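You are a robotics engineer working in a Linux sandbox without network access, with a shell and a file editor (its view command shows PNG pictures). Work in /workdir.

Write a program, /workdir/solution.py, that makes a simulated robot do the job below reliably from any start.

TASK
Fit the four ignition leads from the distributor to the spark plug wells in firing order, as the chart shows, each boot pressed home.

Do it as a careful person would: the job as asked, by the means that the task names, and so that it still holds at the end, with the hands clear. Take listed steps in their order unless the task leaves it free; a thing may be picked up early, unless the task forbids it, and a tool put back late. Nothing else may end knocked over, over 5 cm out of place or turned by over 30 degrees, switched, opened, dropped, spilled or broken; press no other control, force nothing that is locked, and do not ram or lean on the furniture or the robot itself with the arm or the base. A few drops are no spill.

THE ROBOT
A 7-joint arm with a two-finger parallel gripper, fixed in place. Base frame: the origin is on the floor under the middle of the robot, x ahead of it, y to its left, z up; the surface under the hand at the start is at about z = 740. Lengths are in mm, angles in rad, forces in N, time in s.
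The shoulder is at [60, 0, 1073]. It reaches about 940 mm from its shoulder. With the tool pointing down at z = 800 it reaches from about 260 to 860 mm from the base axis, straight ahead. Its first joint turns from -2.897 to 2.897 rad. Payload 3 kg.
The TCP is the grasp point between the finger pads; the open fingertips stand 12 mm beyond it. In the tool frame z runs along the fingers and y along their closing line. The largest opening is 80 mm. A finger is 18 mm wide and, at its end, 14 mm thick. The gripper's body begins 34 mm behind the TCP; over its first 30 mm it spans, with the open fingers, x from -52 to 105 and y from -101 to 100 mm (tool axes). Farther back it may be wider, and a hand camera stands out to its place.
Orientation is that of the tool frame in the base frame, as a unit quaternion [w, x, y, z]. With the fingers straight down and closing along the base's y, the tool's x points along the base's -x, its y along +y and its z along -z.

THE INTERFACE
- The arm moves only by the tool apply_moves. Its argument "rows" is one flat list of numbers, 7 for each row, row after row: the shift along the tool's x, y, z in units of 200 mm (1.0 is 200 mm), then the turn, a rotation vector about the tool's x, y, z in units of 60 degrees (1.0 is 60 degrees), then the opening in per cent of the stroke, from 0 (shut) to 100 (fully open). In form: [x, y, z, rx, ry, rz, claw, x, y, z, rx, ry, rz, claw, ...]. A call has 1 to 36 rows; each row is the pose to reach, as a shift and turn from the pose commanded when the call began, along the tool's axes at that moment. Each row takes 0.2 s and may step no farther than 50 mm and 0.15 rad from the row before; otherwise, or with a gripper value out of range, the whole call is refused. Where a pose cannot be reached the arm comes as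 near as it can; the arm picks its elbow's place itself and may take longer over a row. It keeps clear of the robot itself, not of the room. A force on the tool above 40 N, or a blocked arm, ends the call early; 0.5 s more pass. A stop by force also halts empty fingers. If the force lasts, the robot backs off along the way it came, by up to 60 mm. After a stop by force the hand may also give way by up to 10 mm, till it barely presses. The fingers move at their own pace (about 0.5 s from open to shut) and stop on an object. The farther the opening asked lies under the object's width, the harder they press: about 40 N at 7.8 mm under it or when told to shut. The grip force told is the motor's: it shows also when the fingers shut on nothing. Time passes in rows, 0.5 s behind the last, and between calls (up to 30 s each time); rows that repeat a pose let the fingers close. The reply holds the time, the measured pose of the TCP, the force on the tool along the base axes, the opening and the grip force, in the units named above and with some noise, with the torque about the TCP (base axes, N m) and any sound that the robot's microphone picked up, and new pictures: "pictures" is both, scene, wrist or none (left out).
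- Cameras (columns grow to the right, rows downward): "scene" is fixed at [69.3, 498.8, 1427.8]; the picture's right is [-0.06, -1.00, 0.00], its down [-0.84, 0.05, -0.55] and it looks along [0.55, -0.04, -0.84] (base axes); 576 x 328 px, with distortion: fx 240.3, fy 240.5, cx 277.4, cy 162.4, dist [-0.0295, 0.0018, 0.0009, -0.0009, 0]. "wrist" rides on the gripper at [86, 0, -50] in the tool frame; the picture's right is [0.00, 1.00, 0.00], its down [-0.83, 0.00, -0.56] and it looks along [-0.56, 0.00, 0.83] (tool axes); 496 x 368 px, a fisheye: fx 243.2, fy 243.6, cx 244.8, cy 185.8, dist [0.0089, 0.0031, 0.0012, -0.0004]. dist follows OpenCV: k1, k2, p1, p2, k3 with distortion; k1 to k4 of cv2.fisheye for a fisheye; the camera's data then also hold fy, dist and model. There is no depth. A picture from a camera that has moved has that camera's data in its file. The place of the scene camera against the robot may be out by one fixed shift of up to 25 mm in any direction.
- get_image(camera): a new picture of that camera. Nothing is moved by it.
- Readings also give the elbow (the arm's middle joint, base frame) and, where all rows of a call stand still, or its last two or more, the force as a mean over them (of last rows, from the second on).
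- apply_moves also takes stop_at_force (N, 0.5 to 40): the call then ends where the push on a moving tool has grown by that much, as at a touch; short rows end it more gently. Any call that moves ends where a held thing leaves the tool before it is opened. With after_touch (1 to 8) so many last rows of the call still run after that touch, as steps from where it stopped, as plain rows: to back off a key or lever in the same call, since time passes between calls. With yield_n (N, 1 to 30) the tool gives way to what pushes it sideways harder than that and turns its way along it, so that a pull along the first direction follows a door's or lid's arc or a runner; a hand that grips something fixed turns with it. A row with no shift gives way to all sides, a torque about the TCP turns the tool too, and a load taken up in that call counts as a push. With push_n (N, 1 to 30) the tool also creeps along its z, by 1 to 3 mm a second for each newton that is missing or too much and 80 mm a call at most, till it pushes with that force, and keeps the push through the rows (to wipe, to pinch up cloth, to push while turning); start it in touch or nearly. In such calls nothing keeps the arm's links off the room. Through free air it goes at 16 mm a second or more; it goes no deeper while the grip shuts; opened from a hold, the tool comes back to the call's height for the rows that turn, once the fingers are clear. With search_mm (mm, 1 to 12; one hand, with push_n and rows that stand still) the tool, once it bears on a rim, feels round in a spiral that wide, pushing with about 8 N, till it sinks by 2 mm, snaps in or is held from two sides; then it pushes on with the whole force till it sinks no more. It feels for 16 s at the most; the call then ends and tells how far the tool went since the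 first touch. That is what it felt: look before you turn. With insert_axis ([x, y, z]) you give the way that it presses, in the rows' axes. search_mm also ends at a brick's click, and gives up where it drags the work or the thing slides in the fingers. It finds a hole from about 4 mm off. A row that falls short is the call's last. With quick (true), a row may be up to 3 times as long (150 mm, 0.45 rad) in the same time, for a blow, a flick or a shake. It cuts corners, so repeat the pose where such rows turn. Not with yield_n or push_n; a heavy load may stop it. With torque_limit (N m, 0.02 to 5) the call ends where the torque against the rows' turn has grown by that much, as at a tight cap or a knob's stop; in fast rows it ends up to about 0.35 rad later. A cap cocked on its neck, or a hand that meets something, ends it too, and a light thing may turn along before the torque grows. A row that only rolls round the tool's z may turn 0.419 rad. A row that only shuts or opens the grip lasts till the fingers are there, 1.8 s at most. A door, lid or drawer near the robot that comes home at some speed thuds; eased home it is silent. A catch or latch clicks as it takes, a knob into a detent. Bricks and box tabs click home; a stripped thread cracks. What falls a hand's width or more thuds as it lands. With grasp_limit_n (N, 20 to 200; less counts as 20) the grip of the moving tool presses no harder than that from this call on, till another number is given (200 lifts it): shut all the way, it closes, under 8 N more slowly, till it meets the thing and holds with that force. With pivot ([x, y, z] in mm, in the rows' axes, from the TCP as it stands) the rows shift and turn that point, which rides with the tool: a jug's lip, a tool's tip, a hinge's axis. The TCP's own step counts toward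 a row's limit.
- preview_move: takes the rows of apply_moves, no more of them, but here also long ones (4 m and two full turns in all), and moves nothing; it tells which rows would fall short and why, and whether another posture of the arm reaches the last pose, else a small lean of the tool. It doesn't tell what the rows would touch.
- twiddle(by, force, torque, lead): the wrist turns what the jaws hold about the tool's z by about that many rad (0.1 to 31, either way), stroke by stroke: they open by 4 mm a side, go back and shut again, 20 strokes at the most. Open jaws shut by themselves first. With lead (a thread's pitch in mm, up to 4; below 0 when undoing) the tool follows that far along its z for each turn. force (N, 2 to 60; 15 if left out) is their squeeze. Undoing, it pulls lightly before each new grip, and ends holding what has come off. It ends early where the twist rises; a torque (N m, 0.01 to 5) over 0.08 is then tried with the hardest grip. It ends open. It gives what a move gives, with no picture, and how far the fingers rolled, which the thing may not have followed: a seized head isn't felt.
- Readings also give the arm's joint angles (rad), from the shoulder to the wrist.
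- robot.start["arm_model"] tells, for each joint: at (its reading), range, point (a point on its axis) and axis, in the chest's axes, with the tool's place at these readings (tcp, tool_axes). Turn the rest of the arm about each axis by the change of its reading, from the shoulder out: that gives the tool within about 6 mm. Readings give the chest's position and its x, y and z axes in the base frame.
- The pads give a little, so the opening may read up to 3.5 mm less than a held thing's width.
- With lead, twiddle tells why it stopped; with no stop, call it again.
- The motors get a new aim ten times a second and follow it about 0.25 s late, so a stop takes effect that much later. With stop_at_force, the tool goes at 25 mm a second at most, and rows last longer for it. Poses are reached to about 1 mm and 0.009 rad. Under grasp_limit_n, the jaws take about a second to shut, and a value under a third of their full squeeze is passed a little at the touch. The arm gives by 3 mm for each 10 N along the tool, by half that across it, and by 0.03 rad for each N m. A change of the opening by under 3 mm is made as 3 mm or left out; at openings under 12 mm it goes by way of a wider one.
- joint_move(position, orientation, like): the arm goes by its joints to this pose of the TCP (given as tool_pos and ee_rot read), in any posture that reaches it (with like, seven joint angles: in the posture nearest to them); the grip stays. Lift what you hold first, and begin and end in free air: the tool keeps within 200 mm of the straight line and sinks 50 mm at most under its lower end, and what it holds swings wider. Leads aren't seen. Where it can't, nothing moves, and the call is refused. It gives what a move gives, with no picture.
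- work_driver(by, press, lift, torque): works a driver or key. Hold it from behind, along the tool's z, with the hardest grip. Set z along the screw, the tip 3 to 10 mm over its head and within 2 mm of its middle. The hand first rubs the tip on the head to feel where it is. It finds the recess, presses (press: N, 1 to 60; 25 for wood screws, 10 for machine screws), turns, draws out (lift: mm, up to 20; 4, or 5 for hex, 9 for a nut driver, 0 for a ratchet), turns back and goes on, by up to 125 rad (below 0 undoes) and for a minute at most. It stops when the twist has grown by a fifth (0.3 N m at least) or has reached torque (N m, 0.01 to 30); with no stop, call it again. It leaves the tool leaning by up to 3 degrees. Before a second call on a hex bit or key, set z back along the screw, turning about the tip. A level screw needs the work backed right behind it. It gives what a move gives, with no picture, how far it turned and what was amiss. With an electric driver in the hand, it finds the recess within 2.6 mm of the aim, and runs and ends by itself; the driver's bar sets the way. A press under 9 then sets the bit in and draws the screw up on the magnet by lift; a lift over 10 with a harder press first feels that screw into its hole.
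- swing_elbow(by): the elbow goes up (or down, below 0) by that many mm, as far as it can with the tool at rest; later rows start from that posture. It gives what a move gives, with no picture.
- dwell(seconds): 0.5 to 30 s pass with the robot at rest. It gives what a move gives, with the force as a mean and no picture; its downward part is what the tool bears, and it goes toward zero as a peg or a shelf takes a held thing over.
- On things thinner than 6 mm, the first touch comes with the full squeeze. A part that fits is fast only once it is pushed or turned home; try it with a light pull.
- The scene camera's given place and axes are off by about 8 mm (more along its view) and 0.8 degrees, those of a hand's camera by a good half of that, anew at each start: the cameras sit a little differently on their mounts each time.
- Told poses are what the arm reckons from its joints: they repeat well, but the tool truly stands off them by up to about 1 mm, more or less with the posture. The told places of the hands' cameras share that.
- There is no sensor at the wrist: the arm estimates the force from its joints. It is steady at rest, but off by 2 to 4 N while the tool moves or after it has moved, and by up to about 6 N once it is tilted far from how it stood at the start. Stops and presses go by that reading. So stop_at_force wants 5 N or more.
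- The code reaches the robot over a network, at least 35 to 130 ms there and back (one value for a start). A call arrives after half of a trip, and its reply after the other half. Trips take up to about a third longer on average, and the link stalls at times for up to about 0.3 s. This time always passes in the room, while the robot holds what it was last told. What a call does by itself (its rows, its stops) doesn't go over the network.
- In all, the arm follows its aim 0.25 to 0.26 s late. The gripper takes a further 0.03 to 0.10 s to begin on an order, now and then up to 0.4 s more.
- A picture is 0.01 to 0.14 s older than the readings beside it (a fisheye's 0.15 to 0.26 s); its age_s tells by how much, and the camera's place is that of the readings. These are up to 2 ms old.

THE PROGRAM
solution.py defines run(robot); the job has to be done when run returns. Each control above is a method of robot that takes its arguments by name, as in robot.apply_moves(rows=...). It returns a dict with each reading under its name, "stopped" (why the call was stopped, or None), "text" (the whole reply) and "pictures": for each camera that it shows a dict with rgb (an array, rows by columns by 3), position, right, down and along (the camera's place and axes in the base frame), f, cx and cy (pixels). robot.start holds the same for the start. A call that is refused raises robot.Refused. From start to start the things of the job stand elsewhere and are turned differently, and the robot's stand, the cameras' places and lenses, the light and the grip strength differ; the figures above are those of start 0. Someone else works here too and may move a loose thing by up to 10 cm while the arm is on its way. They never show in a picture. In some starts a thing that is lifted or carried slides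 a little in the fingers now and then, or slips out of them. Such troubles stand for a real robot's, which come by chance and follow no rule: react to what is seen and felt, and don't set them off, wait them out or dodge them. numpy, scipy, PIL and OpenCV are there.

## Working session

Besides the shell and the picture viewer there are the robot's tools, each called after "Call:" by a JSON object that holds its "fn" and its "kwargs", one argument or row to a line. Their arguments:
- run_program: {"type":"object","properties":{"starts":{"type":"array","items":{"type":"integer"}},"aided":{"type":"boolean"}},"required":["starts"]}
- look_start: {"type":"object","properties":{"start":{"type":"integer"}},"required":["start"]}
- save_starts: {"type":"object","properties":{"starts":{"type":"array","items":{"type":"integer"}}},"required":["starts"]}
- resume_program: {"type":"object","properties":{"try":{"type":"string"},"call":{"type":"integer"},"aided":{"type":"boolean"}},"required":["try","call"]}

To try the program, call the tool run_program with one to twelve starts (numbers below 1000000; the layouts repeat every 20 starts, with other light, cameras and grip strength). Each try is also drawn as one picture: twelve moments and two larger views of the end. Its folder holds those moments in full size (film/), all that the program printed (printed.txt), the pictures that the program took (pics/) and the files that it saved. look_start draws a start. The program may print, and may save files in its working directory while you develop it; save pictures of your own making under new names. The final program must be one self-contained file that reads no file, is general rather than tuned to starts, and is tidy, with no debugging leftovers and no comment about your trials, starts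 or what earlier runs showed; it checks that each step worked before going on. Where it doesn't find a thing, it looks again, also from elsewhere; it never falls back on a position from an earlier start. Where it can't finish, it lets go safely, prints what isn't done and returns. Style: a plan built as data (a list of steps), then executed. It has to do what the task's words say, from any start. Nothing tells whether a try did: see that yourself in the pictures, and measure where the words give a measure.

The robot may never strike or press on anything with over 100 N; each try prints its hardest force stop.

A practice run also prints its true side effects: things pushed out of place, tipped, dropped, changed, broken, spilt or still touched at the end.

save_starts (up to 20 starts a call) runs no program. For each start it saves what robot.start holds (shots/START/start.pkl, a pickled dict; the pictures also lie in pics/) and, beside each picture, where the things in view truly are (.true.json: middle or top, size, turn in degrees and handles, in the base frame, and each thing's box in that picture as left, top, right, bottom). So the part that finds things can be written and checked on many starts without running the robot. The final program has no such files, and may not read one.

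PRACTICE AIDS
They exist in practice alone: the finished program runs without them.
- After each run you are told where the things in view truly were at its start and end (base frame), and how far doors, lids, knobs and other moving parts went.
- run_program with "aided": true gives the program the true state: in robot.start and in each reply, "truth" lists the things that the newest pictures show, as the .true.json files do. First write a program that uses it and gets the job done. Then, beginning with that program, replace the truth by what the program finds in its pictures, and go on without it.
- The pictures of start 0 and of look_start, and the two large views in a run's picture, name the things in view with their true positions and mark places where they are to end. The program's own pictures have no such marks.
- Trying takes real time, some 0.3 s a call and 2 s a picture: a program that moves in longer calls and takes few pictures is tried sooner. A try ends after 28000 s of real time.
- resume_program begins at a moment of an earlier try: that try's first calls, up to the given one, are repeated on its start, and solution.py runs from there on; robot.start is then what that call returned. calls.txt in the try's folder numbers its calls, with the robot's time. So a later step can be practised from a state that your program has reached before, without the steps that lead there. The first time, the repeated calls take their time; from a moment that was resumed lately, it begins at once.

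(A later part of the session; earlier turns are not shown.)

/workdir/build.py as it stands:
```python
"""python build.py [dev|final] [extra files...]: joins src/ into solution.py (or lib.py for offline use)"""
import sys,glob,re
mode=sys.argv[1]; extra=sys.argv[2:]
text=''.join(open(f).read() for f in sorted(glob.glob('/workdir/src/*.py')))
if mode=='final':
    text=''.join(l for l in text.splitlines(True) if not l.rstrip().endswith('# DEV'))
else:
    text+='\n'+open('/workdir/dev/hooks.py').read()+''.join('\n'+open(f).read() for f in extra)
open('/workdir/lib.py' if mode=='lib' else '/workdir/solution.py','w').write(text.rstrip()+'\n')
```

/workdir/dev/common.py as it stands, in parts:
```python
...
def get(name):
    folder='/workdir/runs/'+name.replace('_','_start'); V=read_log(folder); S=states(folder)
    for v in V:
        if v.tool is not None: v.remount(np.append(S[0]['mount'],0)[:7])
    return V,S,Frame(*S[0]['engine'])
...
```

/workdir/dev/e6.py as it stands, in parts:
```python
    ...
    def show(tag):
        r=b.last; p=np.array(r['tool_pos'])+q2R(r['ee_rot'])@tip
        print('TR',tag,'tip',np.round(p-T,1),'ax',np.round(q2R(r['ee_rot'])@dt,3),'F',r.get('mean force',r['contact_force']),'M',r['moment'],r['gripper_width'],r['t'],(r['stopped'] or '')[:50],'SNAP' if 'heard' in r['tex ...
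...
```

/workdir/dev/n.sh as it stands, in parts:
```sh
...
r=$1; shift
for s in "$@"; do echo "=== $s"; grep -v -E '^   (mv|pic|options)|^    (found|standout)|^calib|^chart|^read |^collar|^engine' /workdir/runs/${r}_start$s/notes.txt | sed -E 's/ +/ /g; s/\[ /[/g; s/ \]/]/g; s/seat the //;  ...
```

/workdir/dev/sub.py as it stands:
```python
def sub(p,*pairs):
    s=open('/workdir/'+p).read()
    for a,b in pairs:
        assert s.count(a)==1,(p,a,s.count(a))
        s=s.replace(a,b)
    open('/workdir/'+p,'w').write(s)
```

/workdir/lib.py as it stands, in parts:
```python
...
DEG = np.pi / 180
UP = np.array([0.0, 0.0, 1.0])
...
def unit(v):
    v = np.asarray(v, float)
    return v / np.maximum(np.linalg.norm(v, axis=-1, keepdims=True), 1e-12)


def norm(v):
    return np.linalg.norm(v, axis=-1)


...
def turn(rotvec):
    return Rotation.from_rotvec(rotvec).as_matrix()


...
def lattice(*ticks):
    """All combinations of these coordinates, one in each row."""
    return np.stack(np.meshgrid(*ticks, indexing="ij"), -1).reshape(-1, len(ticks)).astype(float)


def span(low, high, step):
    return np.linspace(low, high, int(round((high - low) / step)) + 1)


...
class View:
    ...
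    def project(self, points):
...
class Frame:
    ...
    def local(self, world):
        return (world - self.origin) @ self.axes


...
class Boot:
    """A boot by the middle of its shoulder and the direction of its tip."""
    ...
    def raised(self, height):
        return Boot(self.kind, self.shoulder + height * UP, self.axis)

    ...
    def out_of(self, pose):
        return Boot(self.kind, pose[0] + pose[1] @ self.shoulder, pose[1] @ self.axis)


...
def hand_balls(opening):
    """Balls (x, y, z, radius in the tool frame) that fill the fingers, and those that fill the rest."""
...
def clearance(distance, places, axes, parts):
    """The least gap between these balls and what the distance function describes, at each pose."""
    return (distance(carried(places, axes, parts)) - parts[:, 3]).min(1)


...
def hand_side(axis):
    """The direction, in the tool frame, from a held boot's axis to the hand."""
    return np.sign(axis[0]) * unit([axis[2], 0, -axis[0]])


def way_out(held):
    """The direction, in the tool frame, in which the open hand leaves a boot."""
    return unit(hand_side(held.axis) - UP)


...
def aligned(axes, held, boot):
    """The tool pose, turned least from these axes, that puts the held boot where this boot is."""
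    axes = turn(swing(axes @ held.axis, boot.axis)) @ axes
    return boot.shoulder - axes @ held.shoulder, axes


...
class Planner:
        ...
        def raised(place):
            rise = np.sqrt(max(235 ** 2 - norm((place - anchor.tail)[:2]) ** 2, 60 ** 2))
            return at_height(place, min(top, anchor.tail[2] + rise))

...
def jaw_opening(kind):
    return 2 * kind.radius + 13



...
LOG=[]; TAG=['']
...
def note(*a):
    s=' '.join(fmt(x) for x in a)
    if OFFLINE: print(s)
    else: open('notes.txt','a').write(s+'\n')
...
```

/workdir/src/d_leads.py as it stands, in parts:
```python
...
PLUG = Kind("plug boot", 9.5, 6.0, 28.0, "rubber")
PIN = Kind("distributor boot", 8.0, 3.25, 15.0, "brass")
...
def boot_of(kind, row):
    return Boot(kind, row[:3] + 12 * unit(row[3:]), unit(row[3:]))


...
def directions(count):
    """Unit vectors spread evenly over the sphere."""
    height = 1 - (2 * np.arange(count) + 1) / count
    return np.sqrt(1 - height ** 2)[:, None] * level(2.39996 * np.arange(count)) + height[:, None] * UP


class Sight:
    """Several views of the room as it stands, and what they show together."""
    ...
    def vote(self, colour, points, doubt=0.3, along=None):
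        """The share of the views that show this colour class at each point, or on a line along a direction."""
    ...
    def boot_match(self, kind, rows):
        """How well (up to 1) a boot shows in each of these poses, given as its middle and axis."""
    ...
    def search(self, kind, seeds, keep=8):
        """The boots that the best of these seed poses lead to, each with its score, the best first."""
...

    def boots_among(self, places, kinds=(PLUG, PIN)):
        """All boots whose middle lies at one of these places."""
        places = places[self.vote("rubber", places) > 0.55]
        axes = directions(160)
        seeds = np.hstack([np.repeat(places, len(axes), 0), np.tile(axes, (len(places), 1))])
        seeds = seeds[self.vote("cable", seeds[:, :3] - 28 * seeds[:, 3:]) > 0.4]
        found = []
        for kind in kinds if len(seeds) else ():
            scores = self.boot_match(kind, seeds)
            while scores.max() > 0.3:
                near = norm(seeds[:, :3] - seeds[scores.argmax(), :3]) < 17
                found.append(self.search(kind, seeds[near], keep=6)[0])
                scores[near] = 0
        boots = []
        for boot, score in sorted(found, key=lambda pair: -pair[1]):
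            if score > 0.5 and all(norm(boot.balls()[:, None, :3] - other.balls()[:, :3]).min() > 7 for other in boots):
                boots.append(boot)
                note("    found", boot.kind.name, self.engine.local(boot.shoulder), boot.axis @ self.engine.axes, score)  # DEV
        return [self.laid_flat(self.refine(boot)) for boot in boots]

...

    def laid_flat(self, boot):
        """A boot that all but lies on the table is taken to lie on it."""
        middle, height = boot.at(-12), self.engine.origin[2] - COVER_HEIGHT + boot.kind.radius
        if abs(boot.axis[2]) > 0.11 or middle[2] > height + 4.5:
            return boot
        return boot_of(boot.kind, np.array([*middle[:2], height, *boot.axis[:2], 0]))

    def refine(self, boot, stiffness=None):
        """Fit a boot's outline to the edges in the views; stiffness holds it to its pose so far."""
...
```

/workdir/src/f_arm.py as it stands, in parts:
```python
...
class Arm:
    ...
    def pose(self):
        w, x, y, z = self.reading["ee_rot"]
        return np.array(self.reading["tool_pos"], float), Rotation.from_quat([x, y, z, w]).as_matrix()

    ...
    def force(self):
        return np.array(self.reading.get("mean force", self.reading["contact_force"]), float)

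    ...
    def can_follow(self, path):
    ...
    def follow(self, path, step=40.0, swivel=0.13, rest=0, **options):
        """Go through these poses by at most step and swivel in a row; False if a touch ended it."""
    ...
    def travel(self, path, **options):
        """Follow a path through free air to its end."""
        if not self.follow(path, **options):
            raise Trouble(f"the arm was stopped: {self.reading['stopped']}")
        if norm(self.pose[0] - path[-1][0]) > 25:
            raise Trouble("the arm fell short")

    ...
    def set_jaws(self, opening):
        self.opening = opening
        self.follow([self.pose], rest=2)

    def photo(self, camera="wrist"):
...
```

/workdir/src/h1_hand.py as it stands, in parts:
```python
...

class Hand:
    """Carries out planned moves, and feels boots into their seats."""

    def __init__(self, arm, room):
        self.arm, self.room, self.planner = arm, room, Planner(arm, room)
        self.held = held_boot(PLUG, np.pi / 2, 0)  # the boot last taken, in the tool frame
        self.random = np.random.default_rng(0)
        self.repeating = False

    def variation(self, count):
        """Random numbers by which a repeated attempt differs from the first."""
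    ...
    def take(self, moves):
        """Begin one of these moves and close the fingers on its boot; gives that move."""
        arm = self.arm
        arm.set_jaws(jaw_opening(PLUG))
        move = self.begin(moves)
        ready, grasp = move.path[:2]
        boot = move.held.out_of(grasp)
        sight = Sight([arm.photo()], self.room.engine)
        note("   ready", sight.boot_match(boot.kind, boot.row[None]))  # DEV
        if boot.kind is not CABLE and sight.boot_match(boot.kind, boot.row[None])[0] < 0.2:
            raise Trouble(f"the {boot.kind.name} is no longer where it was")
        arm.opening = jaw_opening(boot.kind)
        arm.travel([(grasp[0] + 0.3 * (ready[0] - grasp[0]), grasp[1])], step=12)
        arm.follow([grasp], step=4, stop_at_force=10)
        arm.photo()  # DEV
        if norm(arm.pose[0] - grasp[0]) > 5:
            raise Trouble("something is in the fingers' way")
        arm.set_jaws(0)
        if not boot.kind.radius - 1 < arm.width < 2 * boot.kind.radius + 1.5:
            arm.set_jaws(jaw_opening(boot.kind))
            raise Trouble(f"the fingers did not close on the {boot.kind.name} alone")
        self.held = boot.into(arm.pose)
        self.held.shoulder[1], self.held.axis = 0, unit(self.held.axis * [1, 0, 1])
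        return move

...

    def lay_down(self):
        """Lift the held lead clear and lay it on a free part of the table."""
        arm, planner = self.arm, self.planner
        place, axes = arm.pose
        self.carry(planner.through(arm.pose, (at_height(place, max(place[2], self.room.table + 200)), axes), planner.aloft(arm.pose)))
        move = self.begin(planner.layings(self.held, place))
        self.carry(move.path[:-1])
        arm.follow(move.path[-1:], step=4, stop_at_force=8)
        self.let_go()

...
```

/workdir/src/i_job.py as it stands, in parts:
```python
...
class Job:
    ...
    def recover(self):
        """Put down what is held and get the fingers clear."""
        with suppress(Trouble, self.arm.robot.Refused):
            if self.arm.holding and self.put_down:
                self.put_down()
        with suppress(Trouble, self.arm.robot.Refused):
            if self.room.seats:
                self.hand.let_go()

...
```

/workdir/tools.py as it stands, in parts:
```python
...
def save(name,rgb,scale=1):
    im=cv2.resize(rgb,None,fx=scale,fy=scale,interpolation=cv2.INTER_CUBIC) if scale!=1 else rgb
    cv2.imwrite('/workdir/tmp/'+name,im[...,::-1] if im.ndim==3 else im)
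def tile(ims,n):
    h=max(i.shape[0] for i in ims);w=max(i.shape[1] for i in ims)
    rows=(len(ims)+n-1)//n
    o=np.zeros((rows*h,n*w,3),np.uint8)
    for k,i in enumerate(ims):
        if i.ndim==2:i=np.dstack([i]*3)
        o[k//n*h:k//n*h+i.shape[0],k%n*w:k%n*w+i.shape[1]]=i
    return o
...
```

```bash
cd /workdir; for s in 5 8 2; do echo == $s; grep -E "^X|TROUBLE|truth held|  try" runs/015_start$s/notes.txt | sed -E 's/ +/ /g' | cut -c1-150; done
```

```text
== 5
 truth held est-true [-0.32 -0.3 0.32] tilt 0.10 1 yaw -22.00
 try [ 0.62 0.07 -8.74]
X (0, 0) [0.26 0.03 9.56] False F [-3. -2. 0.] M [-0.25 0.19 0.27] 0 [ 0.74 -0.19 9.43] 1
X (2, 0) [-0.6 0.2 10. ] False F [-0. -1. 0.] M [-0.06 0.03 0.29] 0 [-0.6 0.4 10.4] 2
X (-2, 0) [0.18 0.08 9.41] False F [-2. -1. 2.] M [-0.01 0.13 -0.04] 0 [ 0.74 -0.19 9.43] 1
X (0, 2) [-0.4 -0.5 12.5] False F [ 0. 0. -1.] M [-0.2 0.12 0.16] 0 [ 0.7 -0.2 12.4] 2
X (0, -2) [0.06 1.08 9.71] False F [ 1. 1. -1.] M [ 0.09 -0.1 0.13] 0 [0.36 0.73 9.43] 2
X (4, 0) [-1.4 0.2 18.1] False F [ 1. -2. 0.] M [ 0.08 0.02 -0.03] 0 [-1.5 -0. 18.4] 4
X (-4, 0) [ 0.9 0.2 13.5] False F [-1. -3. 0.] M [-0.1 0.04 0.07] 0 [ 1.7 0.2 13.4] 3
X (0, 0) [-0.19 -0.13 9.4 ] False F [-1. 0. -0.] M [ 0.04 0.06 -0.01] 0 [ 0.74 -0.19 9.43] 1
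== 8
 truth held est-true [ 1.65 1.61 -0.21] tilt 0.06 1 yaw -25.00
 try [ 0.49 -0.38 -0.45]
 try [-1.97 0.53 0.1 ]
 try [ 2.46 -0.98 -1.97]
 try [2. 1.24 0.32]
 try [ 2.42 -1.54 -8.55]
X (0, 0) [0.21 0.37 9.78] False F [-2. -1. 1.] M [-0.05 0.13 0.11] 0 [-0.1 -0.6 10.6] 0
X (2, 0) [-0.4 0.1 12.3] False F [-0. 2. -4.] M [-0.18 0.19 -0.12] 0 [-1. -1. 12.6] 2
X (-2, 0) [ 0.8 0.2 10.2] False F [ 0. -2. 0.] M [-0.07 -0.12 -0.06] 0 [ 0.9 -0.2 10.6] 1
X (0, 2) [-0.2 -0.7 14. ] False F [ 0. -0. -4.] M [-0.25 0.19 0.06] 0 [ 0.3 -1.6 14.6] 2
X (0, -2) [-0.3 0.7 13. ] False F [ 1. -0. 1.] M [-0.1 0.13 -0.02] 0 [-0.4 0.3 13.6] 2
X (4, 0) [-1.3 -0.2 19. ] False F [-1. -2. 0.] M [ 0. -0.03 0.06] 0 [-2.3 -0.5 19.6] 4
X (-4, 0) [ 1.5 0. 16.4] False F [ 2. 1. -1.] M [ 0.13 -0.14 -0.04] 0 [ 1.3 -1.2 17.6] 3
X (0, 0) [0.36 0.19 9.57] False F [1. 1. 0.] M [-0.08 0. -0.1 ] 0 [-0.1 -0.6 10.6] 0
== 2
 truth held est-true [ 0.7 0.13 -0.55] tilt 0.32 1 yaw -142.00
 try [ 0.77 -0.15 -8.3 ]
X (0, 0) [ 0.5 0. 10.2] False F [-2. -2. 1.] M [-0.07 -0.2 0.14] 0 [ 0. -0.7 10.7] 1
X (2, 0) [-0.5 -0.3 14.2] False F [-0. -1. -1.] M [0.06 0.36 0.31] 0 [-0.8 -0.1 14.7] 2
X (-2, 0) [ 0.8 -0.1 10.8] False F [-3. 1. -2.] M [ 0.08 0.15 -0.06] 0 [ 0.6 0.1 11.7] 2
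X (0, 2) [-0.4 -1. 10.6] False F [-3. 1. 2.] M [-0.08 0.07 0.08] 0 [-0.6 -1.5 11.7] 2
X (0, -2) [-0.3 0.7 16.7] False F [-4. 1. -1.] M [ 0.08 -0.24 0.05] 0 [-0.2 0.7 16.7] 2
X (4, 0) [-1.8 -0.1 19.7] False F [-2. 1. 3.] M [-0.04 -0.04 0.09] 0 [-2.2 -0.2 20.7] 4
X (-4, 0) [ 1.1 -0.1 18.1] False F [1. 2. 4.] M [0.08 0.16 0.16] 0 [ 1.4 -0.5 18.7] 3
X (0, 0) [ 0.2 0. 18.2] False F [ 0. -0. 5.] M [0.14 0.07 0.1 ] 0 [ 0. -0.7 18.7] 1
```

```bash
cd /workdir; cat > dev/x_press.py <<'EOF'
def press_home(self, seat, hold):
    arm=self.arm; p0,axes=arm.pose
    home,axes=aligned(axes,self.held,seat)
    ahead=unit(axes[:,2]*[1,1,0]); left=np.cross(UP,ahead); B=np.array([ahead,left,UP]).T
    def truth():
        arm.photo(); T=[t for t in LOG[-1] if 'spark' in t['name']]
        t=min(T,key=lambda t:norm(arm.pose[0]-t['centre'])); return (t['centre']-seat.shoulder-3*UP)@B,t['tilt']
    for a,b in ((0,0),(3,0),(-3,0),(0,2),(6,1),(-6,-2)):
        ax=unit(-UP+a*DEG*ahead+b*DEG*left)
        def at(depth,ax=ax): return aligned(axes,self.held,Boot(seat.kind,seat.shoulder+(depth-28)*ax,ax))
        arm.follow([at(5)],step=2,stop_at_force=35)
        ok=arm.follow([at(38)],step=2,stop_at_force=14)
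        snaps=arm.snaps; out=[round(self.held.out_of(arm.pose).shoulder[2]-seat.shoulder[2],1)]
        for amp in (0,1.5,3,4.5,6,7.5):
            if arm.snaps>snaps: break
            place,A=arm.pose; ph=span(0,360,30)[:,None]*DEG
            rv=amp*DEG*(np.cos(ph)*left+0.5*np.sin(ph)*ahead); rv=np.vstack([rv[:1]/2,rv,rv[:1]/2,0*rv[:1]])
            c=seat.shoulder-7*UP
            ok=arm.follow([(c+R@(place-c),R@A) for R in turn(rv)],push_n=27,insert_axis=(-A[2]).tolist())
            if amp==0 and a==0==b: note('X',arm.reading['text'][-500:].replace('\n','|'))
            out.append(f"{self.held.out_of(arm.pose).shoulder[2]-seat.shoulder[2]:.1f}/{arm.force[2]:.0f}{'' if ok else '!'}")
        note('X',(a,b),*out,arm.snaps-snaps,*truth())
        arm.set_jaws(24); arm.follow([arm.pose]); arm.follow([(home+0.01*UP,axes)],step=2); arm.follow([(home,axes)],step=2); arm.set_jaws(0)
        arm.follow([at(5,-UP)],step=2,stop_at_force=35)
        note('X   out',arm.pose[0]-at(5,-UP)[0],*truth())
    raise SystemExit
Hand.press_home=press_home
_run=run
def run(robot):
    try: _run(robot)
    except SystemExit: pass
EOF
python build.py dev dev/x_press.py
```

```text
(no output)
```

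Call:
{"fn": "run_program", "kwargs": {
  "starts": [5,8],
  "aided": true
}}

```text
start 5: the program ran to its end; ended at 288 s after 152 calls; force stops 2, the hardest at 40 N; side effects: none; picture: runs/016_start5/film.png
truly, at the start (base frame, mm): ignition lead middle [129.0, 776.0, 744.0]; spark plug boot middle [23.0, 731.0, 749.0], turned -56.0 degrees; distributor boot middle [54.0, 697.0, 748.0], turned -56.0 degrees; ignition lead middle [140.0, 658.0, 744.0]; spark plug boot middle [34.0, 611.0, 749.0], turned -55.0 degrees; distributor boot middle [66.0, 578.0, 748.0], turned -55.0 degrees; ignition lead middle [480.0, 318.0, 744.0]; spark plug boot middle [415.0, 220.0, 749.0], turned -13.0 degrees; distributor boot middle [461.0, 217.0, 748.0], turned -13.0 degrees; ignition lead middle [657.0, 338.0, 744.0]; spark plug boot middle [559.0, 278.0, 749.0], turned -48.0 degrees; distributor boot middle [595.0, 249.0, 748.0], turned -48.0 degrees
truly, at the end (base frame, mm): ignition lead middle [129.0, 776.0, 744.0]; spark plug boot middle [23.0, 731.0, 749.0], turned -56.0 degrees; distributor boot middle [54.0, 697.0, 748.0], turned -56.0 degrees; ignition lead middle [344.0, 662.0, 763.0]; spark plug boot middle [266.0, 597.0, 812.0], turned -36.0 degrees; distributor boot middle [298.0, 573.0, 806.0], turned -42.0 degrees; ignition lead middle [480.0, 318.0, 744.0]; spark plug boot middle [415.0, 220.0, 749.0], turned -13.0 degrees; distributor boot middle [461.0, 217.0, 748.0], turned -13.0 degrees; ignition lead middle [657.0, 338.0, 744.0]; spark plug boot middle [559.0, 278.0, 749.0], turned -48.0 degrees; distributor boot middle [595.0, 249.0, 748.0], turned -48.0 degrees; firing order chart middle [585.0, 686.0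, 873.0], turned -39.0 degrees

start 8: the program ran to its end; ended at 282 s after 149 calls; force stops 0; side effects: none; picture: runs/016_start8/film.png
truly, at the start (base frame, mm): ignition lead middle [114.0, 622.0, 744.0]; spark plug boot middle [18.0, 558.0, 749.0], turned -45.0 degrees; distributor boot middle [55.0, 530.0, 748.0], turned -45.0 degrees; ignition lead middle [194.0, 525.0, 744.0]; spark plug boot middle [92.0, 472.0, 749.0], turned -51.0 degrees; distributor boot middle [126.0, 440.0, 748.0], turned -51.0 degrees; ignition lead middle [671.0, 233.0, 744.0]; spark plug boot middle [555.0, 233.0, 749.0], turned -78.0 degrees; distributor boot middle [571.0, 189.0, 748.0], turned -78.0 degrees; ignition lead middle [658.0, 48.0, 744.0]; spark plug boot middle [546.0, 21.0, 749.0], turned -65.0 degrees; distributor boot middle [572.0, -18.0, 748.0], turned -65.0 degrees; firing order chart middle [515.0, 658.0, 873.0], turned -55.0 degrees
truly, at the end (base frame, mm): ignition lead middle [114.0, 622.0, 744.0]; ignition lead middle [194.0, 525.0, 744.0]; spark plug boot middle [92.0, 472.0, 749.0], turned -51.0 degrees; distributor boot middle [126.0, 440.0, 748.0], turned -51.0 degrees; ignition lead middle [671.0, 233.0, 744.0]; spark plug boot middle [555.0, 233.0, 749.0], turned -78.0 degrees; distributor boot middle [571.0, 189.0, 748.0], turned -78.0 degrees; ignition lead middle [200.0, 280.0, 744.0]; firing order chart middle [515.0, 658.0, 873.0], turned -55.0 degrees
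```

```bash
cd /workdir; for s in 5 8; do echo == $s; grep -E "^X|TROUBLE|truth held|  try" runs/016_start$s/notes.txt | sed -E 's/ +/ /g' | cut -c1-520; done
```

```text
== 5
 truth held est-true [-0.16 -0.14 -0.75] tilt 0.24 1 yaw -22.00
 try [ 0.46 -0.52 -8.19]
X t: 97.3|tool_pos: [224.6, 550.4, 827.8]|ee_rot: [0.293, -0.518, 0.78, 0.193]|contact_force: [4.1, -4.1, 27.5]|mean force: [3.31, -3.77, 21.69]|moment: [0.34, -0.01, 0.01]|gripper_width: 17.8|finger_force: 31.0|joint angles: [0.113, 0.901, 1.061, 2.25, -2.325, 0.602, 1.745]|elbow: [323.1, 102.1, 1238.0]|joints allow a turn about the tool's z of: [0.873, -6.283]|chest position: [0.0, -0.6, 1073.0]|chest axes: [[1.0, 0.0, 0.0001], [0.0, 1.0, 0.0006], [-0.0001, -0.0006, 1.0]]|heard: snap
X (0, 0) 9.80 -0.5/22 1 [-0.56 -1.08 0.19] 0
X out [-1.76 -1.1 4.78] [-2.6 1.3 28.2] 0
X (3, 0) 17.50 15.9/6 11.5/5 9.2/7 7.8/6 6.3/6 3.8/9 0 [-0.56 -1.08 7.19] 1
X out [ 0.44 0.3 -1.62] [-0.9 -0.2 31.2] 1
X (-3, 0) 3.20 -3.0/23 -3.8/29 -3.8/28 -3.8/28 -3.8/27 -3.8/29 0 [-0.94 -0.15 6.19] 2
X out [ 1.64 2.4 -5.42] [ 2.6 -0.8 27.2] 5
X (0, 2) 18.20 17.8/25 17.8/27 17.7/26 17.4/28 16.9/28 16.3/26 0 [ 1.7 -1.2 27.2] 10
X out [-0.06 0.3 0.08] [ 51. -20.8 -0.8] 117
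X (6, 1) -2.40 -2.4/26 -2.4/29 -2.7/27 -2.7/29 -2.8/31 -2.8/29 0 [ 51. -20.8 -0.8] 117
X out [-1.96 2.5 -3.92] [ 51. -20.8 -0.8] 117
X (-6, -2) -3.40 -3.5/25 -3.4/30 -3.5/28 -3.5/29 -3.7/27 -3.6/29 0 [ 51. -20.8 -0.8] 117
X out [-0.06 -1.6 -6.12] [ 51. -20.8 -0.8] 117
== 8
 truth held est-true [ 0.74 -2.06 -0.32] tilt 0.17 1 yaw -173.00
 try [ 0.83 0.58 -7.55]
X t: 104.2|tool_pos: [262.1, 457.0, 829.6]|ee_rot: [0.264, 0.619, 0.703, -0.231]|contact_force: [1.3, -9.6, 24.6]|mean force: [1.51, -7.9, 19.63]|moment: [-0.28, -0.34, 0.03]|gripper_width: 17.8|finger_force: 44.9|joint angles: [0.377, 1.014, 1.066, 1.792, -0.935, 1.737, -2.988]|elbow: [302.9, 173.9, 1206.0]|joints allow a turn about the tool's z of: [5.411, -0.698]|chest position: [-0.2, -0.6, 1072.9]|chest axes: [[1.0, 0.0, 0.0001], [0.0, 1.0, 0.0006], [-0.0001, -0.0006, 1.0]]|heard: snap
X (0, 0) 15.90 0.7/20 1 [-1.17 0.82 0.6 ] 0
X out [ 0.55 -0.51 -2.61] [-0.2 0.7 24.6] 2
X (3, 0) 23.60 7.5/20 0.2/23 -3.2/28 1 [-1.17 0.82 0.6 ] 1
X out [-0.15 -0.01 -2.91] [-1.3 -0.2 24.6] 1
X (-3, 0) 24.30 24.1/26 24.2/27 24.1/29 4.9/19 -3.3/22 -4.0/30 1 [-1.17 0.82 2.6 ] 1
X out [ 0.45 -2.41 -5.51] [-1.2 0.8 23.6] 1
X (0, 2) 23.00 23.0/26 23.2/27 23.2/27 23.0/26 23.0/26 23.0/29 0 [-4.7 -2.8 28.6] 1
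X out [ 1.25 -0.41 -2.31] [ 51.7 -65.5 -59.4] 93
X (6, 1) -2.50 -2.6/26 -2.6/27 -2.6/25 -2.7/28 -2.6/29 -2.6/26 0 [ 51.7 -65.5 -59.4] 93
X out [ 1.85 -1.01 -2.31] [ 51.7 -65.5 -59.4] 93
X (-6, -2) -3.70 -4.0/26 -4.0/27 -4.0/29 -4.0/29 -4.1/29 -4.1/31 0 [ 51.7 -65.5 -59.4] 93
X out [-1.65 -1.11 -2.51] [ 51.7 -65.5 -59.4] 93
```

```bash
cd /workdir; grep -A24 "  try" runs/016_start5/notes.txt | grep -v -E "pic|^X t" | sed -E 's/ +/ /g; s/q \[[^]]*\]//' | cut -c1-150; grep -A9 "  try" runs/016_start8/notes.txt | grep -v -E "pic|^X t" | sed -E 's/ +/ /g; s/q \[[^]]*\]//' | cut -c1-110
```

```text
 try [ 0.46 -0.52 -8.19]
 mv 90.90 [224.3 550.8 851.4] err [ 0.54 -0.2 -1.22] F [ 1.4 -2.5 -4.6] w 17.80  
 mv 93.50 [224.3 550.8 818.4] err [ 0.3 -0.2 19.8] F [ 0.3 -3.4 -1.4] w 17.80  stopped in row 10: the force on the tool changed by as much as was aske
 mv 97.30 [224.6 550.6 838.2] err [ 0. -0.2 -10.4] F [ 3.3 -3.8 21.7] w 17.80  HEARD snap
X (0, 0) 9.80 -0.5/22 1 [-0.56 -1.08 0.19] 0
 mv 99.30 [224.6 550.4 827.8] err [0. 0. 0.] F [-1. -0.8 -2. ] w 23.80  
 mv 100.00 [224.6 550.4 827.8] err [0. 0. 0.] F [-1.1 -0.8 -2.1] w 23.80  
 mv 100.90 [224.3 550.8 828.4] err [-0.56 -1. -2.83] F [-0.8 0.1 -1.7] w 23.80  stopped in row 1: the force on the tool passed its limit at 40 N (the 
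 mv 101.80 [224.3 550.8 828.4] err [ 0.74 0.3 -0.62] F [-0.6 0.7 -1.3] w 23.80  
 mv 103.20 [225. 551.1 827.8] err [-0.1 0.1 -0.1] F [ 0.2 -1.4 -1.4] w 18.00  
 mv 106.10 [224.3 550.8 851.4] err [-1.76 -1.1 4.78] F [-1.9 0.3 -2.2] w 18.00  HEARD pop
X out [-1.76 -1.1 4.78] [-2.6 1.3 28.2] 0
 mv 107.30 [223.4 548.8 851. ] err [ 0.77 0.29 -0.76] F [-1.8 0.1 -1.9] w 18.00  
 mv 109.20 [224.1 550.4 818. ] err [ 0.4 -1.2 27.5] F [-1.4 2.4 -6.3] w 18.00  stopped in row 7: the force on the tool changed by as much as was asked
 mv 113.00 [224.5 549.2 845.5] err [-0.4 0. -1.6] F [-1.3 -0.4 5.8] w 18.00  
 mv 116.70 [224.1 549.2 843.9] err [ 0.5 0.7 -4.5] F [-1.2 3.5 5.4] w 17.80  
 mv 120.40 [224.6 549.9 839.4] err [ 0.4 0.6 -2.3] F [0.7 5.2 7.4] w 17.80  
 mv 124.20 [225. 550.5 837.1] err [-0.3 -0.8 -1.3] F [-0.3 4.3 6.3] w 17.80  
 mv 127.90 [224.7 549.7 835.8] err [-0.3 -0.2 -1.6] F [-0.7 5.3 6.3] w 17.70  
 mv 131.70 [224.4 549.5 834.2] err [ 0. 0. -2.4] F [-2. 0.8 9.2] w 17.70  
X (3, 0) 17.50 15.9/6 11.5/5 9.2/7 7.8/6 6.3/6 3.8/9 0 [-0.56 -1.08 7.19] 1
 try [ 0.83 0.58 -7.55]
 mv 98.70 [261.3 457.3 852. ] err [ 0.75 -1.11 -1.91] F [ 0.7 -2.3 -2. ] w 17.80  
 mv 100.40 [261.3 457.3 819. ] err [ 0.7 -0.8 25.9] F [ 0.1 -1.5 -5.3] w 17.80  stopped in row 6: the force on
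 mv 104.20 [262. 456.5 844.9] err [ 0.1 0.5 -15.3] F [ 1.5 -7.9 19.6] w 17.80  HEARD snap
X (0, 0) 15.90 0.7/20 1 [-1.17 0.82 0.6 ] 0
 mv 105.80 [262.1 457. 829.6] err [0. 0. 0.] F [-0.8 1.7 0.9] w 23.80  
 mv 106.60 [262.1 457. 829.6] err [0. 0. 0.] F [-0.8 1.8 1. ] w 23.80  
 mv 107.30 [261.3 457.3 829. ] err [-0.65 1.29 -3.42] F [ 1.1 -2.4 13.2] w 23.80  
```

```bash
cd /workdir; python - <<'EOF'
import sys,re; sys.path.insert(0,'/workdir/dev')
from sub import sub
s=open('src/h1_hand.py').read()
a=s.index("    def press_home"); b=s.index("    def lay_down")
s=s[:a]+'''    def press(self, seat, axes, wobble):
        """Press the held boot down, rocking it by this angle so that it doesn't jam; gives the height left."""
        arm = self.arm
        home, axes = aligned(axes, self.held, seat)
        pivot, phases = seat.at(0.3 * seat.kind.tip_length), np.arange(34)[:, None] * 60 * DEG
        rocks = turn(wobble * (np.sin(phases) * axes[:, 1] + np.cos(phases) * np.cross(axes[:, 1], UP) / 2))
        rises = np.linspace(arm.pose[0][2] - home[2] - 2, -10, len(rocks))[:, None]
        places = pivot + np.einsum("nij,nj->ni", rocks, home + np.maximum(rises, 0) * UP - pivot)
        free = clearance(self.room.solid_distance, places, rocks @ axes, hand_balls(0)[1]) > 1.5
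        places += np.minimum(rises, 0) * UP - 2 * axes[2, 2] * axes[:, 2] * [1, 1, 0]  # the arm gives most along the tool
        if free.any():
            arm.follow(list(zip(places[free], rocks[free] @ axes)), step=10, stop_at_force=PRESS_FORCE)
        note("  press", self.held.out_of(arm.pose).shoulder - seat.shoulder, arm.snaps, arm.force)  # DEV
        return arm.pose[0][2] - home[2]

    def press_home(self, seat, hold):
        """Press an entered boot till it snaps; True if it does. One that jams is let loose to right itself."""
        arm, snaps, axes = self.arm, self.arm.snaps, self.arm.pose[1]
        for count, wobble in enumerate((1.5, 3, 2, 4.5, 3)):
            left = self.press(seat, axes, wobble * DEG)
            if arm.force[2] > 8:
                arm.follow([(arm.pose[0] + ARM_GIVE * arm.force, arm.pose[1])])
            if arm.snaps == snaps and (count or left < -2):
                arm.set_jaws(2 * seat.kind.radius + 5)
                self.held, standing = hold, seat.raised(np.clip(left, 5, seat.kind.tip_length))
                arm.follow([aligned(axes, hold, standing)], step=3, swivel=0.05, stop_at_force=10)
                arm.set_jaws(0)
            if arm.snaps > snaps or not arm.holding:
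                break
        return arm.snaps > snaps

    def let_go(self):
        """Open the fingers and draw them off the boot."""
        arm = self.arm
        arm.set_jaws(max(arm.opening, 2 * self.held.kind.radius + 8))
        place, axes = arm.pose
        hand = np.concatenate(hand_balls(arm.opening))
        inward = unit(arm.kinematics.shoulder - place)
        ways = unit([axes @ way_out(self.held), -axes[:, 2], UP - axes[:, 2], inward - axes[:, 2], UP, UP + inward])
        self.engaged = False
        for length, way in product((75, 40), ways):
            end = place + length * way
            if clearance(self.room.solid_distance, end[None], axes[None], hand)[0] > 5 and arm.can_follow([(end, axes)]):
                return arm.travel([(end, axes)], step=15, rest=1)

'''+s[b:]
open('src/h1_hand.py','w').write(s)
sub('src/h1_hand.py',("class Hand:","PRESS_FORCE = 28.0\nARM_GIVE = 0.2  # mm for each newton\n\n\nclass Hand:"),
("        self.repeating = False\n","        self.repeating = False\n        self.engaged = False  # whether the fingers are round a boot\n"),
("        arm.opening = jaw_opening(boot.kind)\n","        arm.opening, self.engaged = jaw_opening(boot.kind), True\n"))
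sub('src/i_job.py',("            if self.room.seats:\n","            if self.hand.engaged:\n"))
EOF
python build.py lib; cd dev; cat > h1.py <<'EOF'
from common import *
ims=[]
for name in sys.argv[1:]:
    V,S,E=get(name); L=open('/workdir/runs/'+name.replace('_','_start')+'/notes.txt').read().split('\n')
    for i,l in enumerate(L):
        if l.startswith('  hang') and 'wrist' in L[i-1]:
            k=int(L[i-1].split()[1]); v=V[k]
            im=(255*(np.asarray(v.picture['rgb'])/255.)**0.75).astype(np.uint8)
            t=min((t for t in v.truth if 'distributor' in t['name']),key=lambda t:norm(v.tool[0]-t['centre']))
            cv2.circle(im,tuple(v.project(np.array(t['centre'])).astype(int)),4,(255,255,0),-1)
            im=cv2.resize(im,None,fx=.6,fy=.6,interpolation=cv2.INTER_AREA); cv2.putText(im,f'{name}:{k}',(3,14),0,0.5,(255,255,0)); ims.append(im)
tools.save('v.png',tools.tile(ims,4))
EOF
python h1.py 013_0 013_2 013_5 013_8
```

```text
(no output)
```

View /workdir/tmp/v.png

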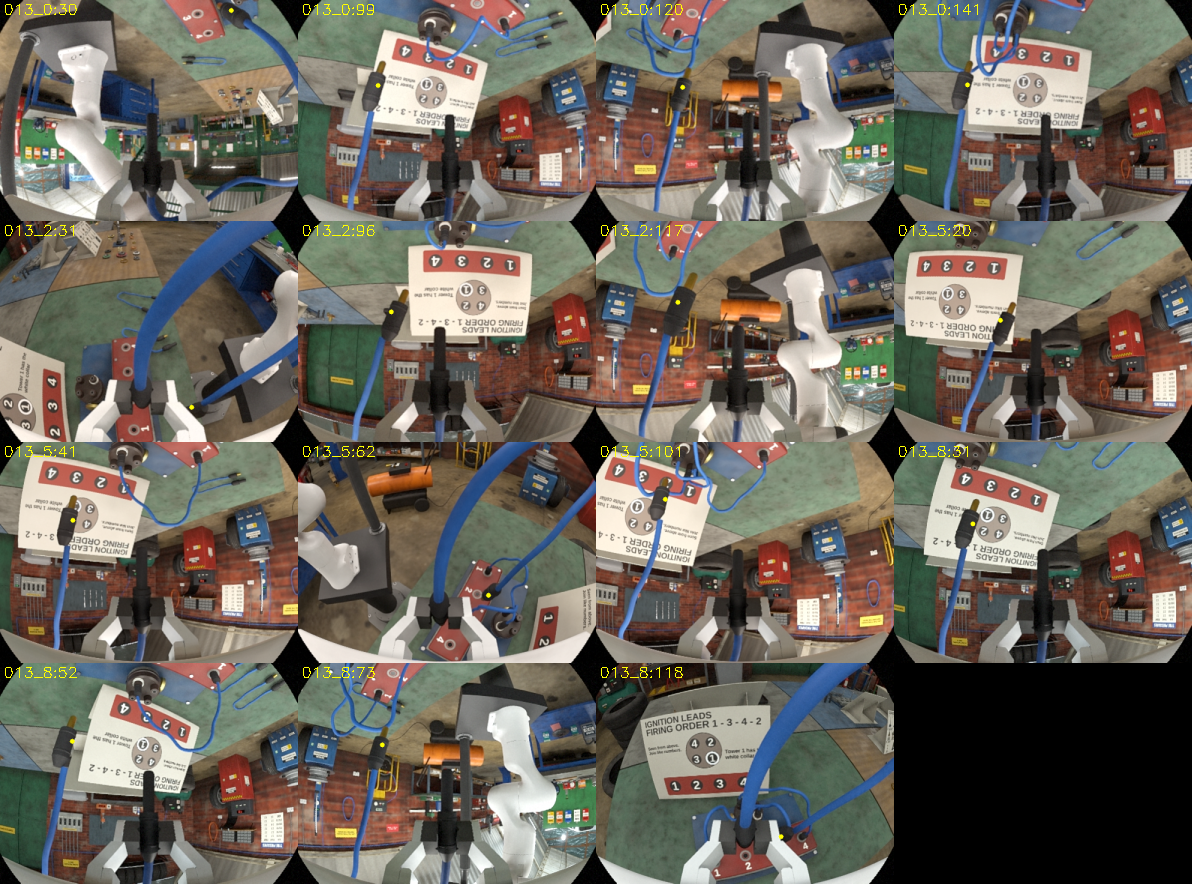

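```bash
cd /workdir; python - <<'EOF'
import sys,re; sys.path.insert(0,'/workdir/dev')
from sub import sub
sub('src/d_leads.py',("    def laid_flat(self, boot):",'''    def hanging_boot(self, plug):
        """The distributor boot that hangs on its cable beside a plug boot held upright; None if it doesn't show."""
        offsets = lattice(span(-120, 120, 4), span(-120, 120, 4), span(-130, -20, 5))
        places = plug.shoulder + offsets[np.abs(norm(offsets[:, :2]) - 72) < 48]
        places = places[(self.vote("rubber", places) > 0.3) & (self.vote("cable", places + 35 * UP) > 0.3)]
        axes = unit(lattice((-0.2, 0, 0.2), (-0.2, 0, 0.2), [-1]))
        rows = np.hstack([np.repeat(places, len(axes), 0), np.tile(axes, (len(places), 1))])
        if not len(rows):
            return None
        cable = rows[:, None, :3] - span(35, 65, 15)[:, None] * rows[:, None, 3:]
        aside = unit(np.cross(cable - self.views[0].position, rows[:, None, 3:]))
        width = sum(sign * self.vote("cable", cable + step * aside, 0.01) for step, sign in ((-5, -1), (-2.5, 1), (2.5, 1), (5, -1)))
        scores = self.boot_match(PIN, rows) + width.mean(1) / 6
        note("    hanging", scores.max(), width.mean(1)[scores.argmax()])  # DEV
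        return boot_of(PIN, rows[scores.argmax()]) if scores.max() > 0.4 else None

    def laid_flat(self, boot):'''))
EOF
python build.py lib; cd dev; cat > h2.py <<'EOF'
from common import *
sc=[]; lib.note=lambda *a: sc.append(np.round(a[1:],2))
for name in sys.argv[1:]:
    V,S,E=get(name); L=open('/workdir/runs/'+name.replace('_','_start')+'/notes.txt').read().split('\n')
    for i,l in enumerate(L):
        if l.startswith('  hang') and 'wrist' in L[i-1]:
            k=int(L[i-1].split()[1]); v=V[k]; t0=time.time()
            t=min((t for t in v.truth if 'distributor' in t['name']),key=lambda t:norm(v.tool[0]-t['centre']))
            b=Sight([v],E).hanging_boot(Boot(PLUG,v.tool[0]-19*UP,-UP))
            print(name,k,(t['centre']-v.tool[0]).round(),t['tilt'],'err',b and (b.at(-9.5)-t['centre']).round(),sc[-1:],round(time.time()-t0,1))
EOF
OMP_NUM_THREADS=1 python h2.py 013_0 013_2 013_5 013_8 014_0 014_2 014_5 014_8
```

```text
013_0 30 [  63.   37. -128.] 24 err [ -56. -113.   16.] [array([0.61, 0.49])] 0.2
013_0 99 [ 64.  -8. -74.] 10 err [11.  8. -7.] [array([0.89, 0.48])] 0.1
013_0 120 [-28.  63. -76.] 11 err [-16.   9.  -5.] [array([0.98, 1.03])] 0.1
013_0 141 [ 67. -27. -77.] 9 err [ 5. -1. -5.] [array([0.88, 1.1 ])] 0.1
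013_2 31 [-51.   6. -67.] 14 err [-26.  -2. -45.] [array([0.74, 1.9 ])] 0.1
013_2 96 [ 31. -39. -66.] 16 err None [array([0.28, 1.08])] 0.1
013_2 117 [ 28.  35. -67.] 16 err [-12.  80. -10.] [array([0.55, 0.76])] 0.1
013_5 20 [ 50.  22. -67.] 17 err None [array([0.32, 0.05])] 0.1
013_5 41 [ 68.  10. -77.] 11 err [ 0. -6.  1.] [array([0.92, 1.1 ])] 0.1
013_5 62 [-23.  67. -77.] 11 err [-13.  24. -55.] [array([0.9 , 1.83])] 0.1
013_5 101 [  77.   10. -104.] 5 err [ 7. 13. -7.] [array([0.72, 1.38])] 0.1
013_8 31 [ 64. -10. -75.] 11 err [12.  6. -7.] [array([0.96, 0.94])] 0.1
013_8 52 [ 66. -16. -75.] 9 err [-2. -8.  4.] [array([0.97, 1.01])] 0.1
013_8 73 [-32.  63. -77.] 10 err [-13.   9.  -5.] [array([1.02, 1.54])] 0.2
013_8 118 [ 32. -27. -62.] 17 err [ 12.  -8. -30.] [array([0.64, 1.91])] 0.1
014_0 30 [  71.   34. -134.] 25 err [-62. -87.  32.] [array([0.63, 0.79])] 0.2
014_2 20 [ 15. -44. -63.] 17 err [ 13. -25. -38.] [array([0.58, 1.81])] 0.1
014_5 20 [ 50.  21. -66.] 17 err None [array([0.3 , 0.25])] 0.1
014_8 20 [ 49.  16. -64.] 17 err None [array([0.32, 0.16])] 0.1
```

```bash
cd /workdir/dev; cat > h3.py <<'EOF'
from common import *
ims=[]
for a in sys.argv[1:]:
    if '_' in a: V,S,E=get(a); continue
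    v=V[int(a)]
    for im in (np.asarray(v.picture['rgb']),(255*np.dstack([v.brass*.6,v.rubber,v.cable])).astype(np.uint8)):
        ims.append(cv2.resize(im,None,fx=.65,fy=.65,interpolation=cv2.INTER_AREA))
tools.save('v.png',tools.tile(ims,4))
EOF
python h3.py 013_5 20 62 013_2 96 31 013_0 30 99
```

```text
(no output)
```

View /workdir/tmp/v.png

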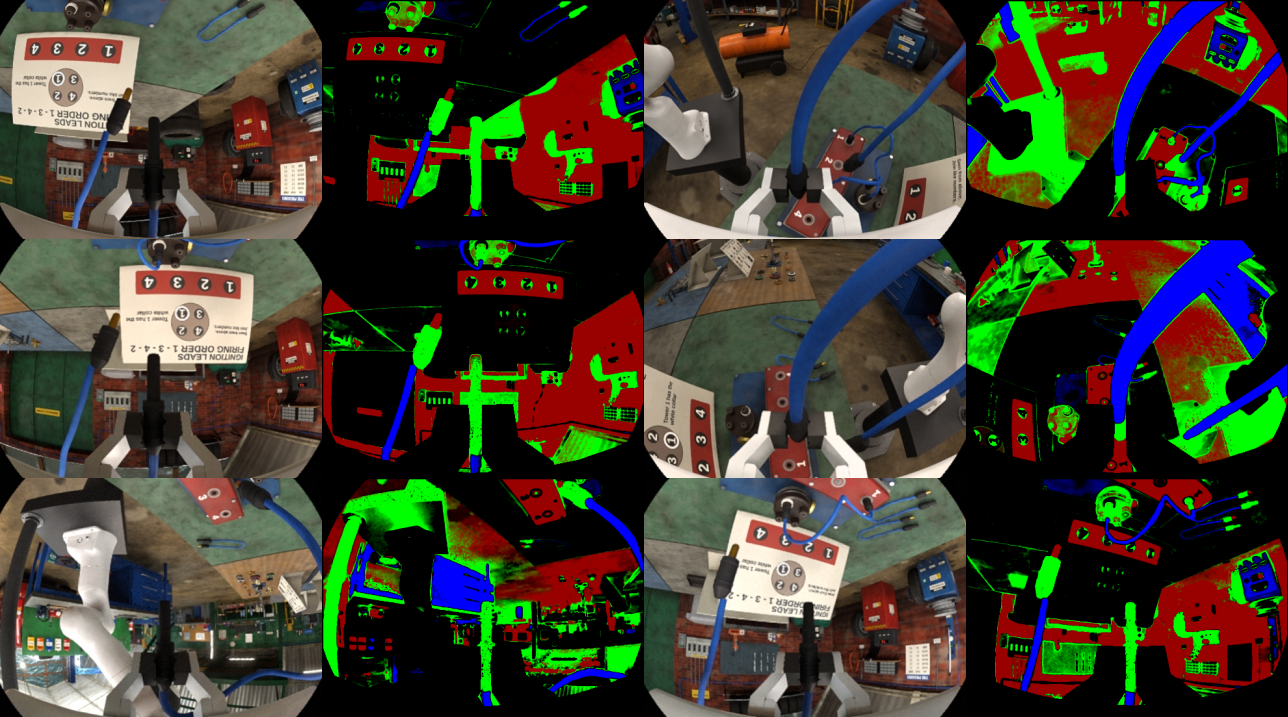

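```bash
cd /workdir; python - <<'EOF'
s=open('src/d_leads.py').read()
a=s.index("    def hanging_boot"); b=s.index("    def laid_flat")
s=s[:a]+'''    def hanging_boot(self, expected):
        """The boot that hangs on its cable, about as expected; the expected one if none shows."""
        places = expected.shoulder + lattice(span(-110, 110, 5), span(-110, 110, 5), span(-70, 30, 5))
        seeds = self.seeds_among(places, directions(500)[-45:])
        found = self.search(expected.kind, seeds, keep=30) if len(seeds) else []
        found = [(self.refine(boot, 0.1 * np.eye(6)), score) for boot, score in found[:6] if score > 0.4]
        note("    hanging", *[score for _, score in found[:1]], np.std([b.shoulder for b, _ in found], 0).max() if found else 0)  # DEV
        return boot_of(expected.kind, np.median([boot.row for boot, _ in found], 0)) if found else expected

'''+s[b:]
open('src/d_leads.py','w').write(s)
import sys; sys.path.insert(0,'/workdir/dev')
from sub import sub
sub('src/d_leads.py',('''    def boots_among(self, places, kinds=(PLUG, PIN)):
        """All boots whose middle lies at one of these places."""
        places = places[self.vote("rubber", places) > 0.55]
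        axes = directions(160)
        seeds = np.hstack([np.repeat(places, len(axes), 0), np.tile(axes, (len(places), 1))])
        seeds = seeds[self.vote("cable", seeds[:, :3] - 28 * seeds[:, 3:]) > 0.4]
        found = []
''','''    def seeds_among(self, places, axes):
        """The poses, at these places and with these axes, that show rubber with a cable behind it."""
        places = places[self.vote("rubber", places) > 0.55]
        seeds = np.hstack([np.repeat(places, len(axes), 0), np.tile(axes, (len(places), 1))])
        return seeds[self.vote("cable", seeds[:, :3] - 28 * seeds[:, 3:]) > 0.4]

    def boots_among(self, places, kinds=(PLUG, PIN)):
        """All boots whose middle lies at one of these places."""
        seeds, found = self.seeds_among(places, directions(160)), []
'''))
sub('dev/h2.py',("b=Sight([v],E).hanging_boot(Boot(PLUG,v.tool[0]-19*UP,-UP))","y=v.tool[1][:,1]; ex=Boot(PIN,v.tool[0]-80*UP+55*y*np.sign(y@(t['centre']-v.tool[0])),-UP); b=Sight([v],E).hanging_boot(ex)"))
EOF
python build.py lib; cd dev; OMP_NUM_THREADS=1 python h2.py 013_0 013_2 013_5 013_8 014_0 014_2 014_5 014_8
```

```text
013_0 30 [  63.   37. -128.] 24 err [ 4. -5. -5.] [array([0.8 , 7.66])] 0.5
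013_0 99 [ 64.  -8. -74.] 10 err [ 3. -2.  0.] [array([0.83, 0.87])] 0.5
013_0 120 [-28.  63. -76.] 11 err [-8.  4. -2.] [array([0.83, 0.44])] 0.4
013_0 141 [ 67. -27. -77.] 9 err [ 2. -4. -1.] [array([0.81, 0.7 ])] 0.4
013_2 31 [-51.   6. -67.] 14 err [ 53. -29. -74.] [array([0.74, 5.82])] 0.5
013_2 96 [ 31. -39. -66.] 16 err [2. 4. 1.] [array([0.83, 0.15])] 0.3
013_2 117 [ 28.  35. -67.] 16 err [-1. -5.  1.] [array([0.83, 0.13])] 0.4
013_5 20 [ 50.  22. -67.] 17 err [-3.  4.  2.] [array([0.83, 3.75])] 0.5
013_5 41 [ 68.  10. -77.] 11 err [ 3. -4.  0.] [array([0.83, 0.89])] 0.4
013_5 62 [-23.  67. -77.] 11 err [-18.  25. -72.] [array([ 0.78, 22.6 ])] 0.4
013_5 101 [  77.   10. -104.] 5 err [ 4. -5. -2.] [array([0.81, 2.55])] 0.4
013_8 31 [ 64. -10. -75.] 11 err [ 3. -4. -0.] [array([0.83, 1.91])] 0.5
013_8 52 [ 66. -16. -75.] 9 err [ 3. -6.  1.] [array([0.83, 3.05])] 0.4
013_8 73 [-32.  63. -77.] 10 err [-6.  6.  1.] [array([0.83, 1.28])] 0.5
013_8 118 [ 32. -27. -62.] 17 err [ -8.  36. -68.] [array([ 0.72, 14.92])] 0.4
014_0 30 [  71.   34. -134.] 25 err [ 6. -6. -5.] [array([0.78, 0.58])] 0.4
014_2 20 [ 15. -44. -63.] 17 err [  7.  46. -76.] [array([0.74, 7.23])] 0.4
014_5 20 [ 50.  21. -66.] 17 err [-2.  5.  1.] [array([0.83, 1.27])] 0.5
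014_8 20 [ 49.  16. -64.] 17 err [-2.  4.  1.] [array([0.83, 0.34])] 0.5
```

```bash
cd /workdir/dev; cat > h4.py <<'EOF'
from common import *
for name,k in (('013_2',31),('013_5',62),('013_8',118),('014_2',20),('013_8',31),('013_2',96),('013_5',20),('013_0',141)):
    V,S,E=get(name); v=V[k]; A=v.tool[1]
    t=min((t for t in v.truth if 'distributor' in t['name']),key=lambda t:norm(v.tool[0]-t['centre']))
    p=min((t for t in v.truth if 'spark' in t['name']),key=lambda t:norm(v.tool[0]-t['centre']))
    ax=-UP@A; d=(np.array(t['centre'])-p['centre'])@A
    t2=min((t for t in V[k+1].truth if 'distributor' in t['name']),key=lambda t:norm(V[k+1].tool[0]-t['centre']))
    print(name,'side',(d@hand_side(ax)).round(),'y',d[1].round(),'down',(d@ax).round(),'hang at',E.local(np.array(t['centre']))[:2].round(),'stands',E.local(np.array(t2['centre'])).round(),t2['tilt'])
EOF
python h4.py; grep -h landing ../runs/013_start{2,5,8}/notes.txt | tr -d '\n'
```

```text
013_2 side 5.0 y 51.0 down 51.0 hang at [-101.  -83.] stands [-101.  -61.  -17.] 11
013_5 side -33.0 y 60.0 down 61.0 hang at [49.  9.] stands [76.  5. 24.] 16
013_8 side -7.0 y 40.0 down 46.0 hang at [-8. -8.] stands [ 5. -7. 25.] 7
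014_2 side -15.0 y 41.0 down 48.0 hang at [-87.  -2.] stands [-89.  -3.  25.] 14
013_8 side -9.0 y -63.0 down 60.0 hang at [-64.  10.] stands [-84.   9.  24.] 14
013_2 side -19.0 y -43.0 down 50.0 hang at [77. 11.] stands [77.  4. 24.] 12
013_5 side -32.0 y -38.0 down 51.0 hang at [-96.  27.] stands [-88.  17.  24.] 13
013_0 side -2.0 y -72.0 down 61.0 hang at [25.  7.] stands [-11. -14.  24.] 19
  landing [-82.  20.   0.]  landing [86. 12.  0.]  landing [78. 20.  0.]  landing [-78.  20.   0.]  landing [82. 20.  0.]  landing [82. 20.  0.]  landing [ 2. 20.  0.]  landing [-78.  16.   0.]  landing [86. 16.  0.]  landing [78. 20.  0.]  landing [  2. -16.   0.]
```

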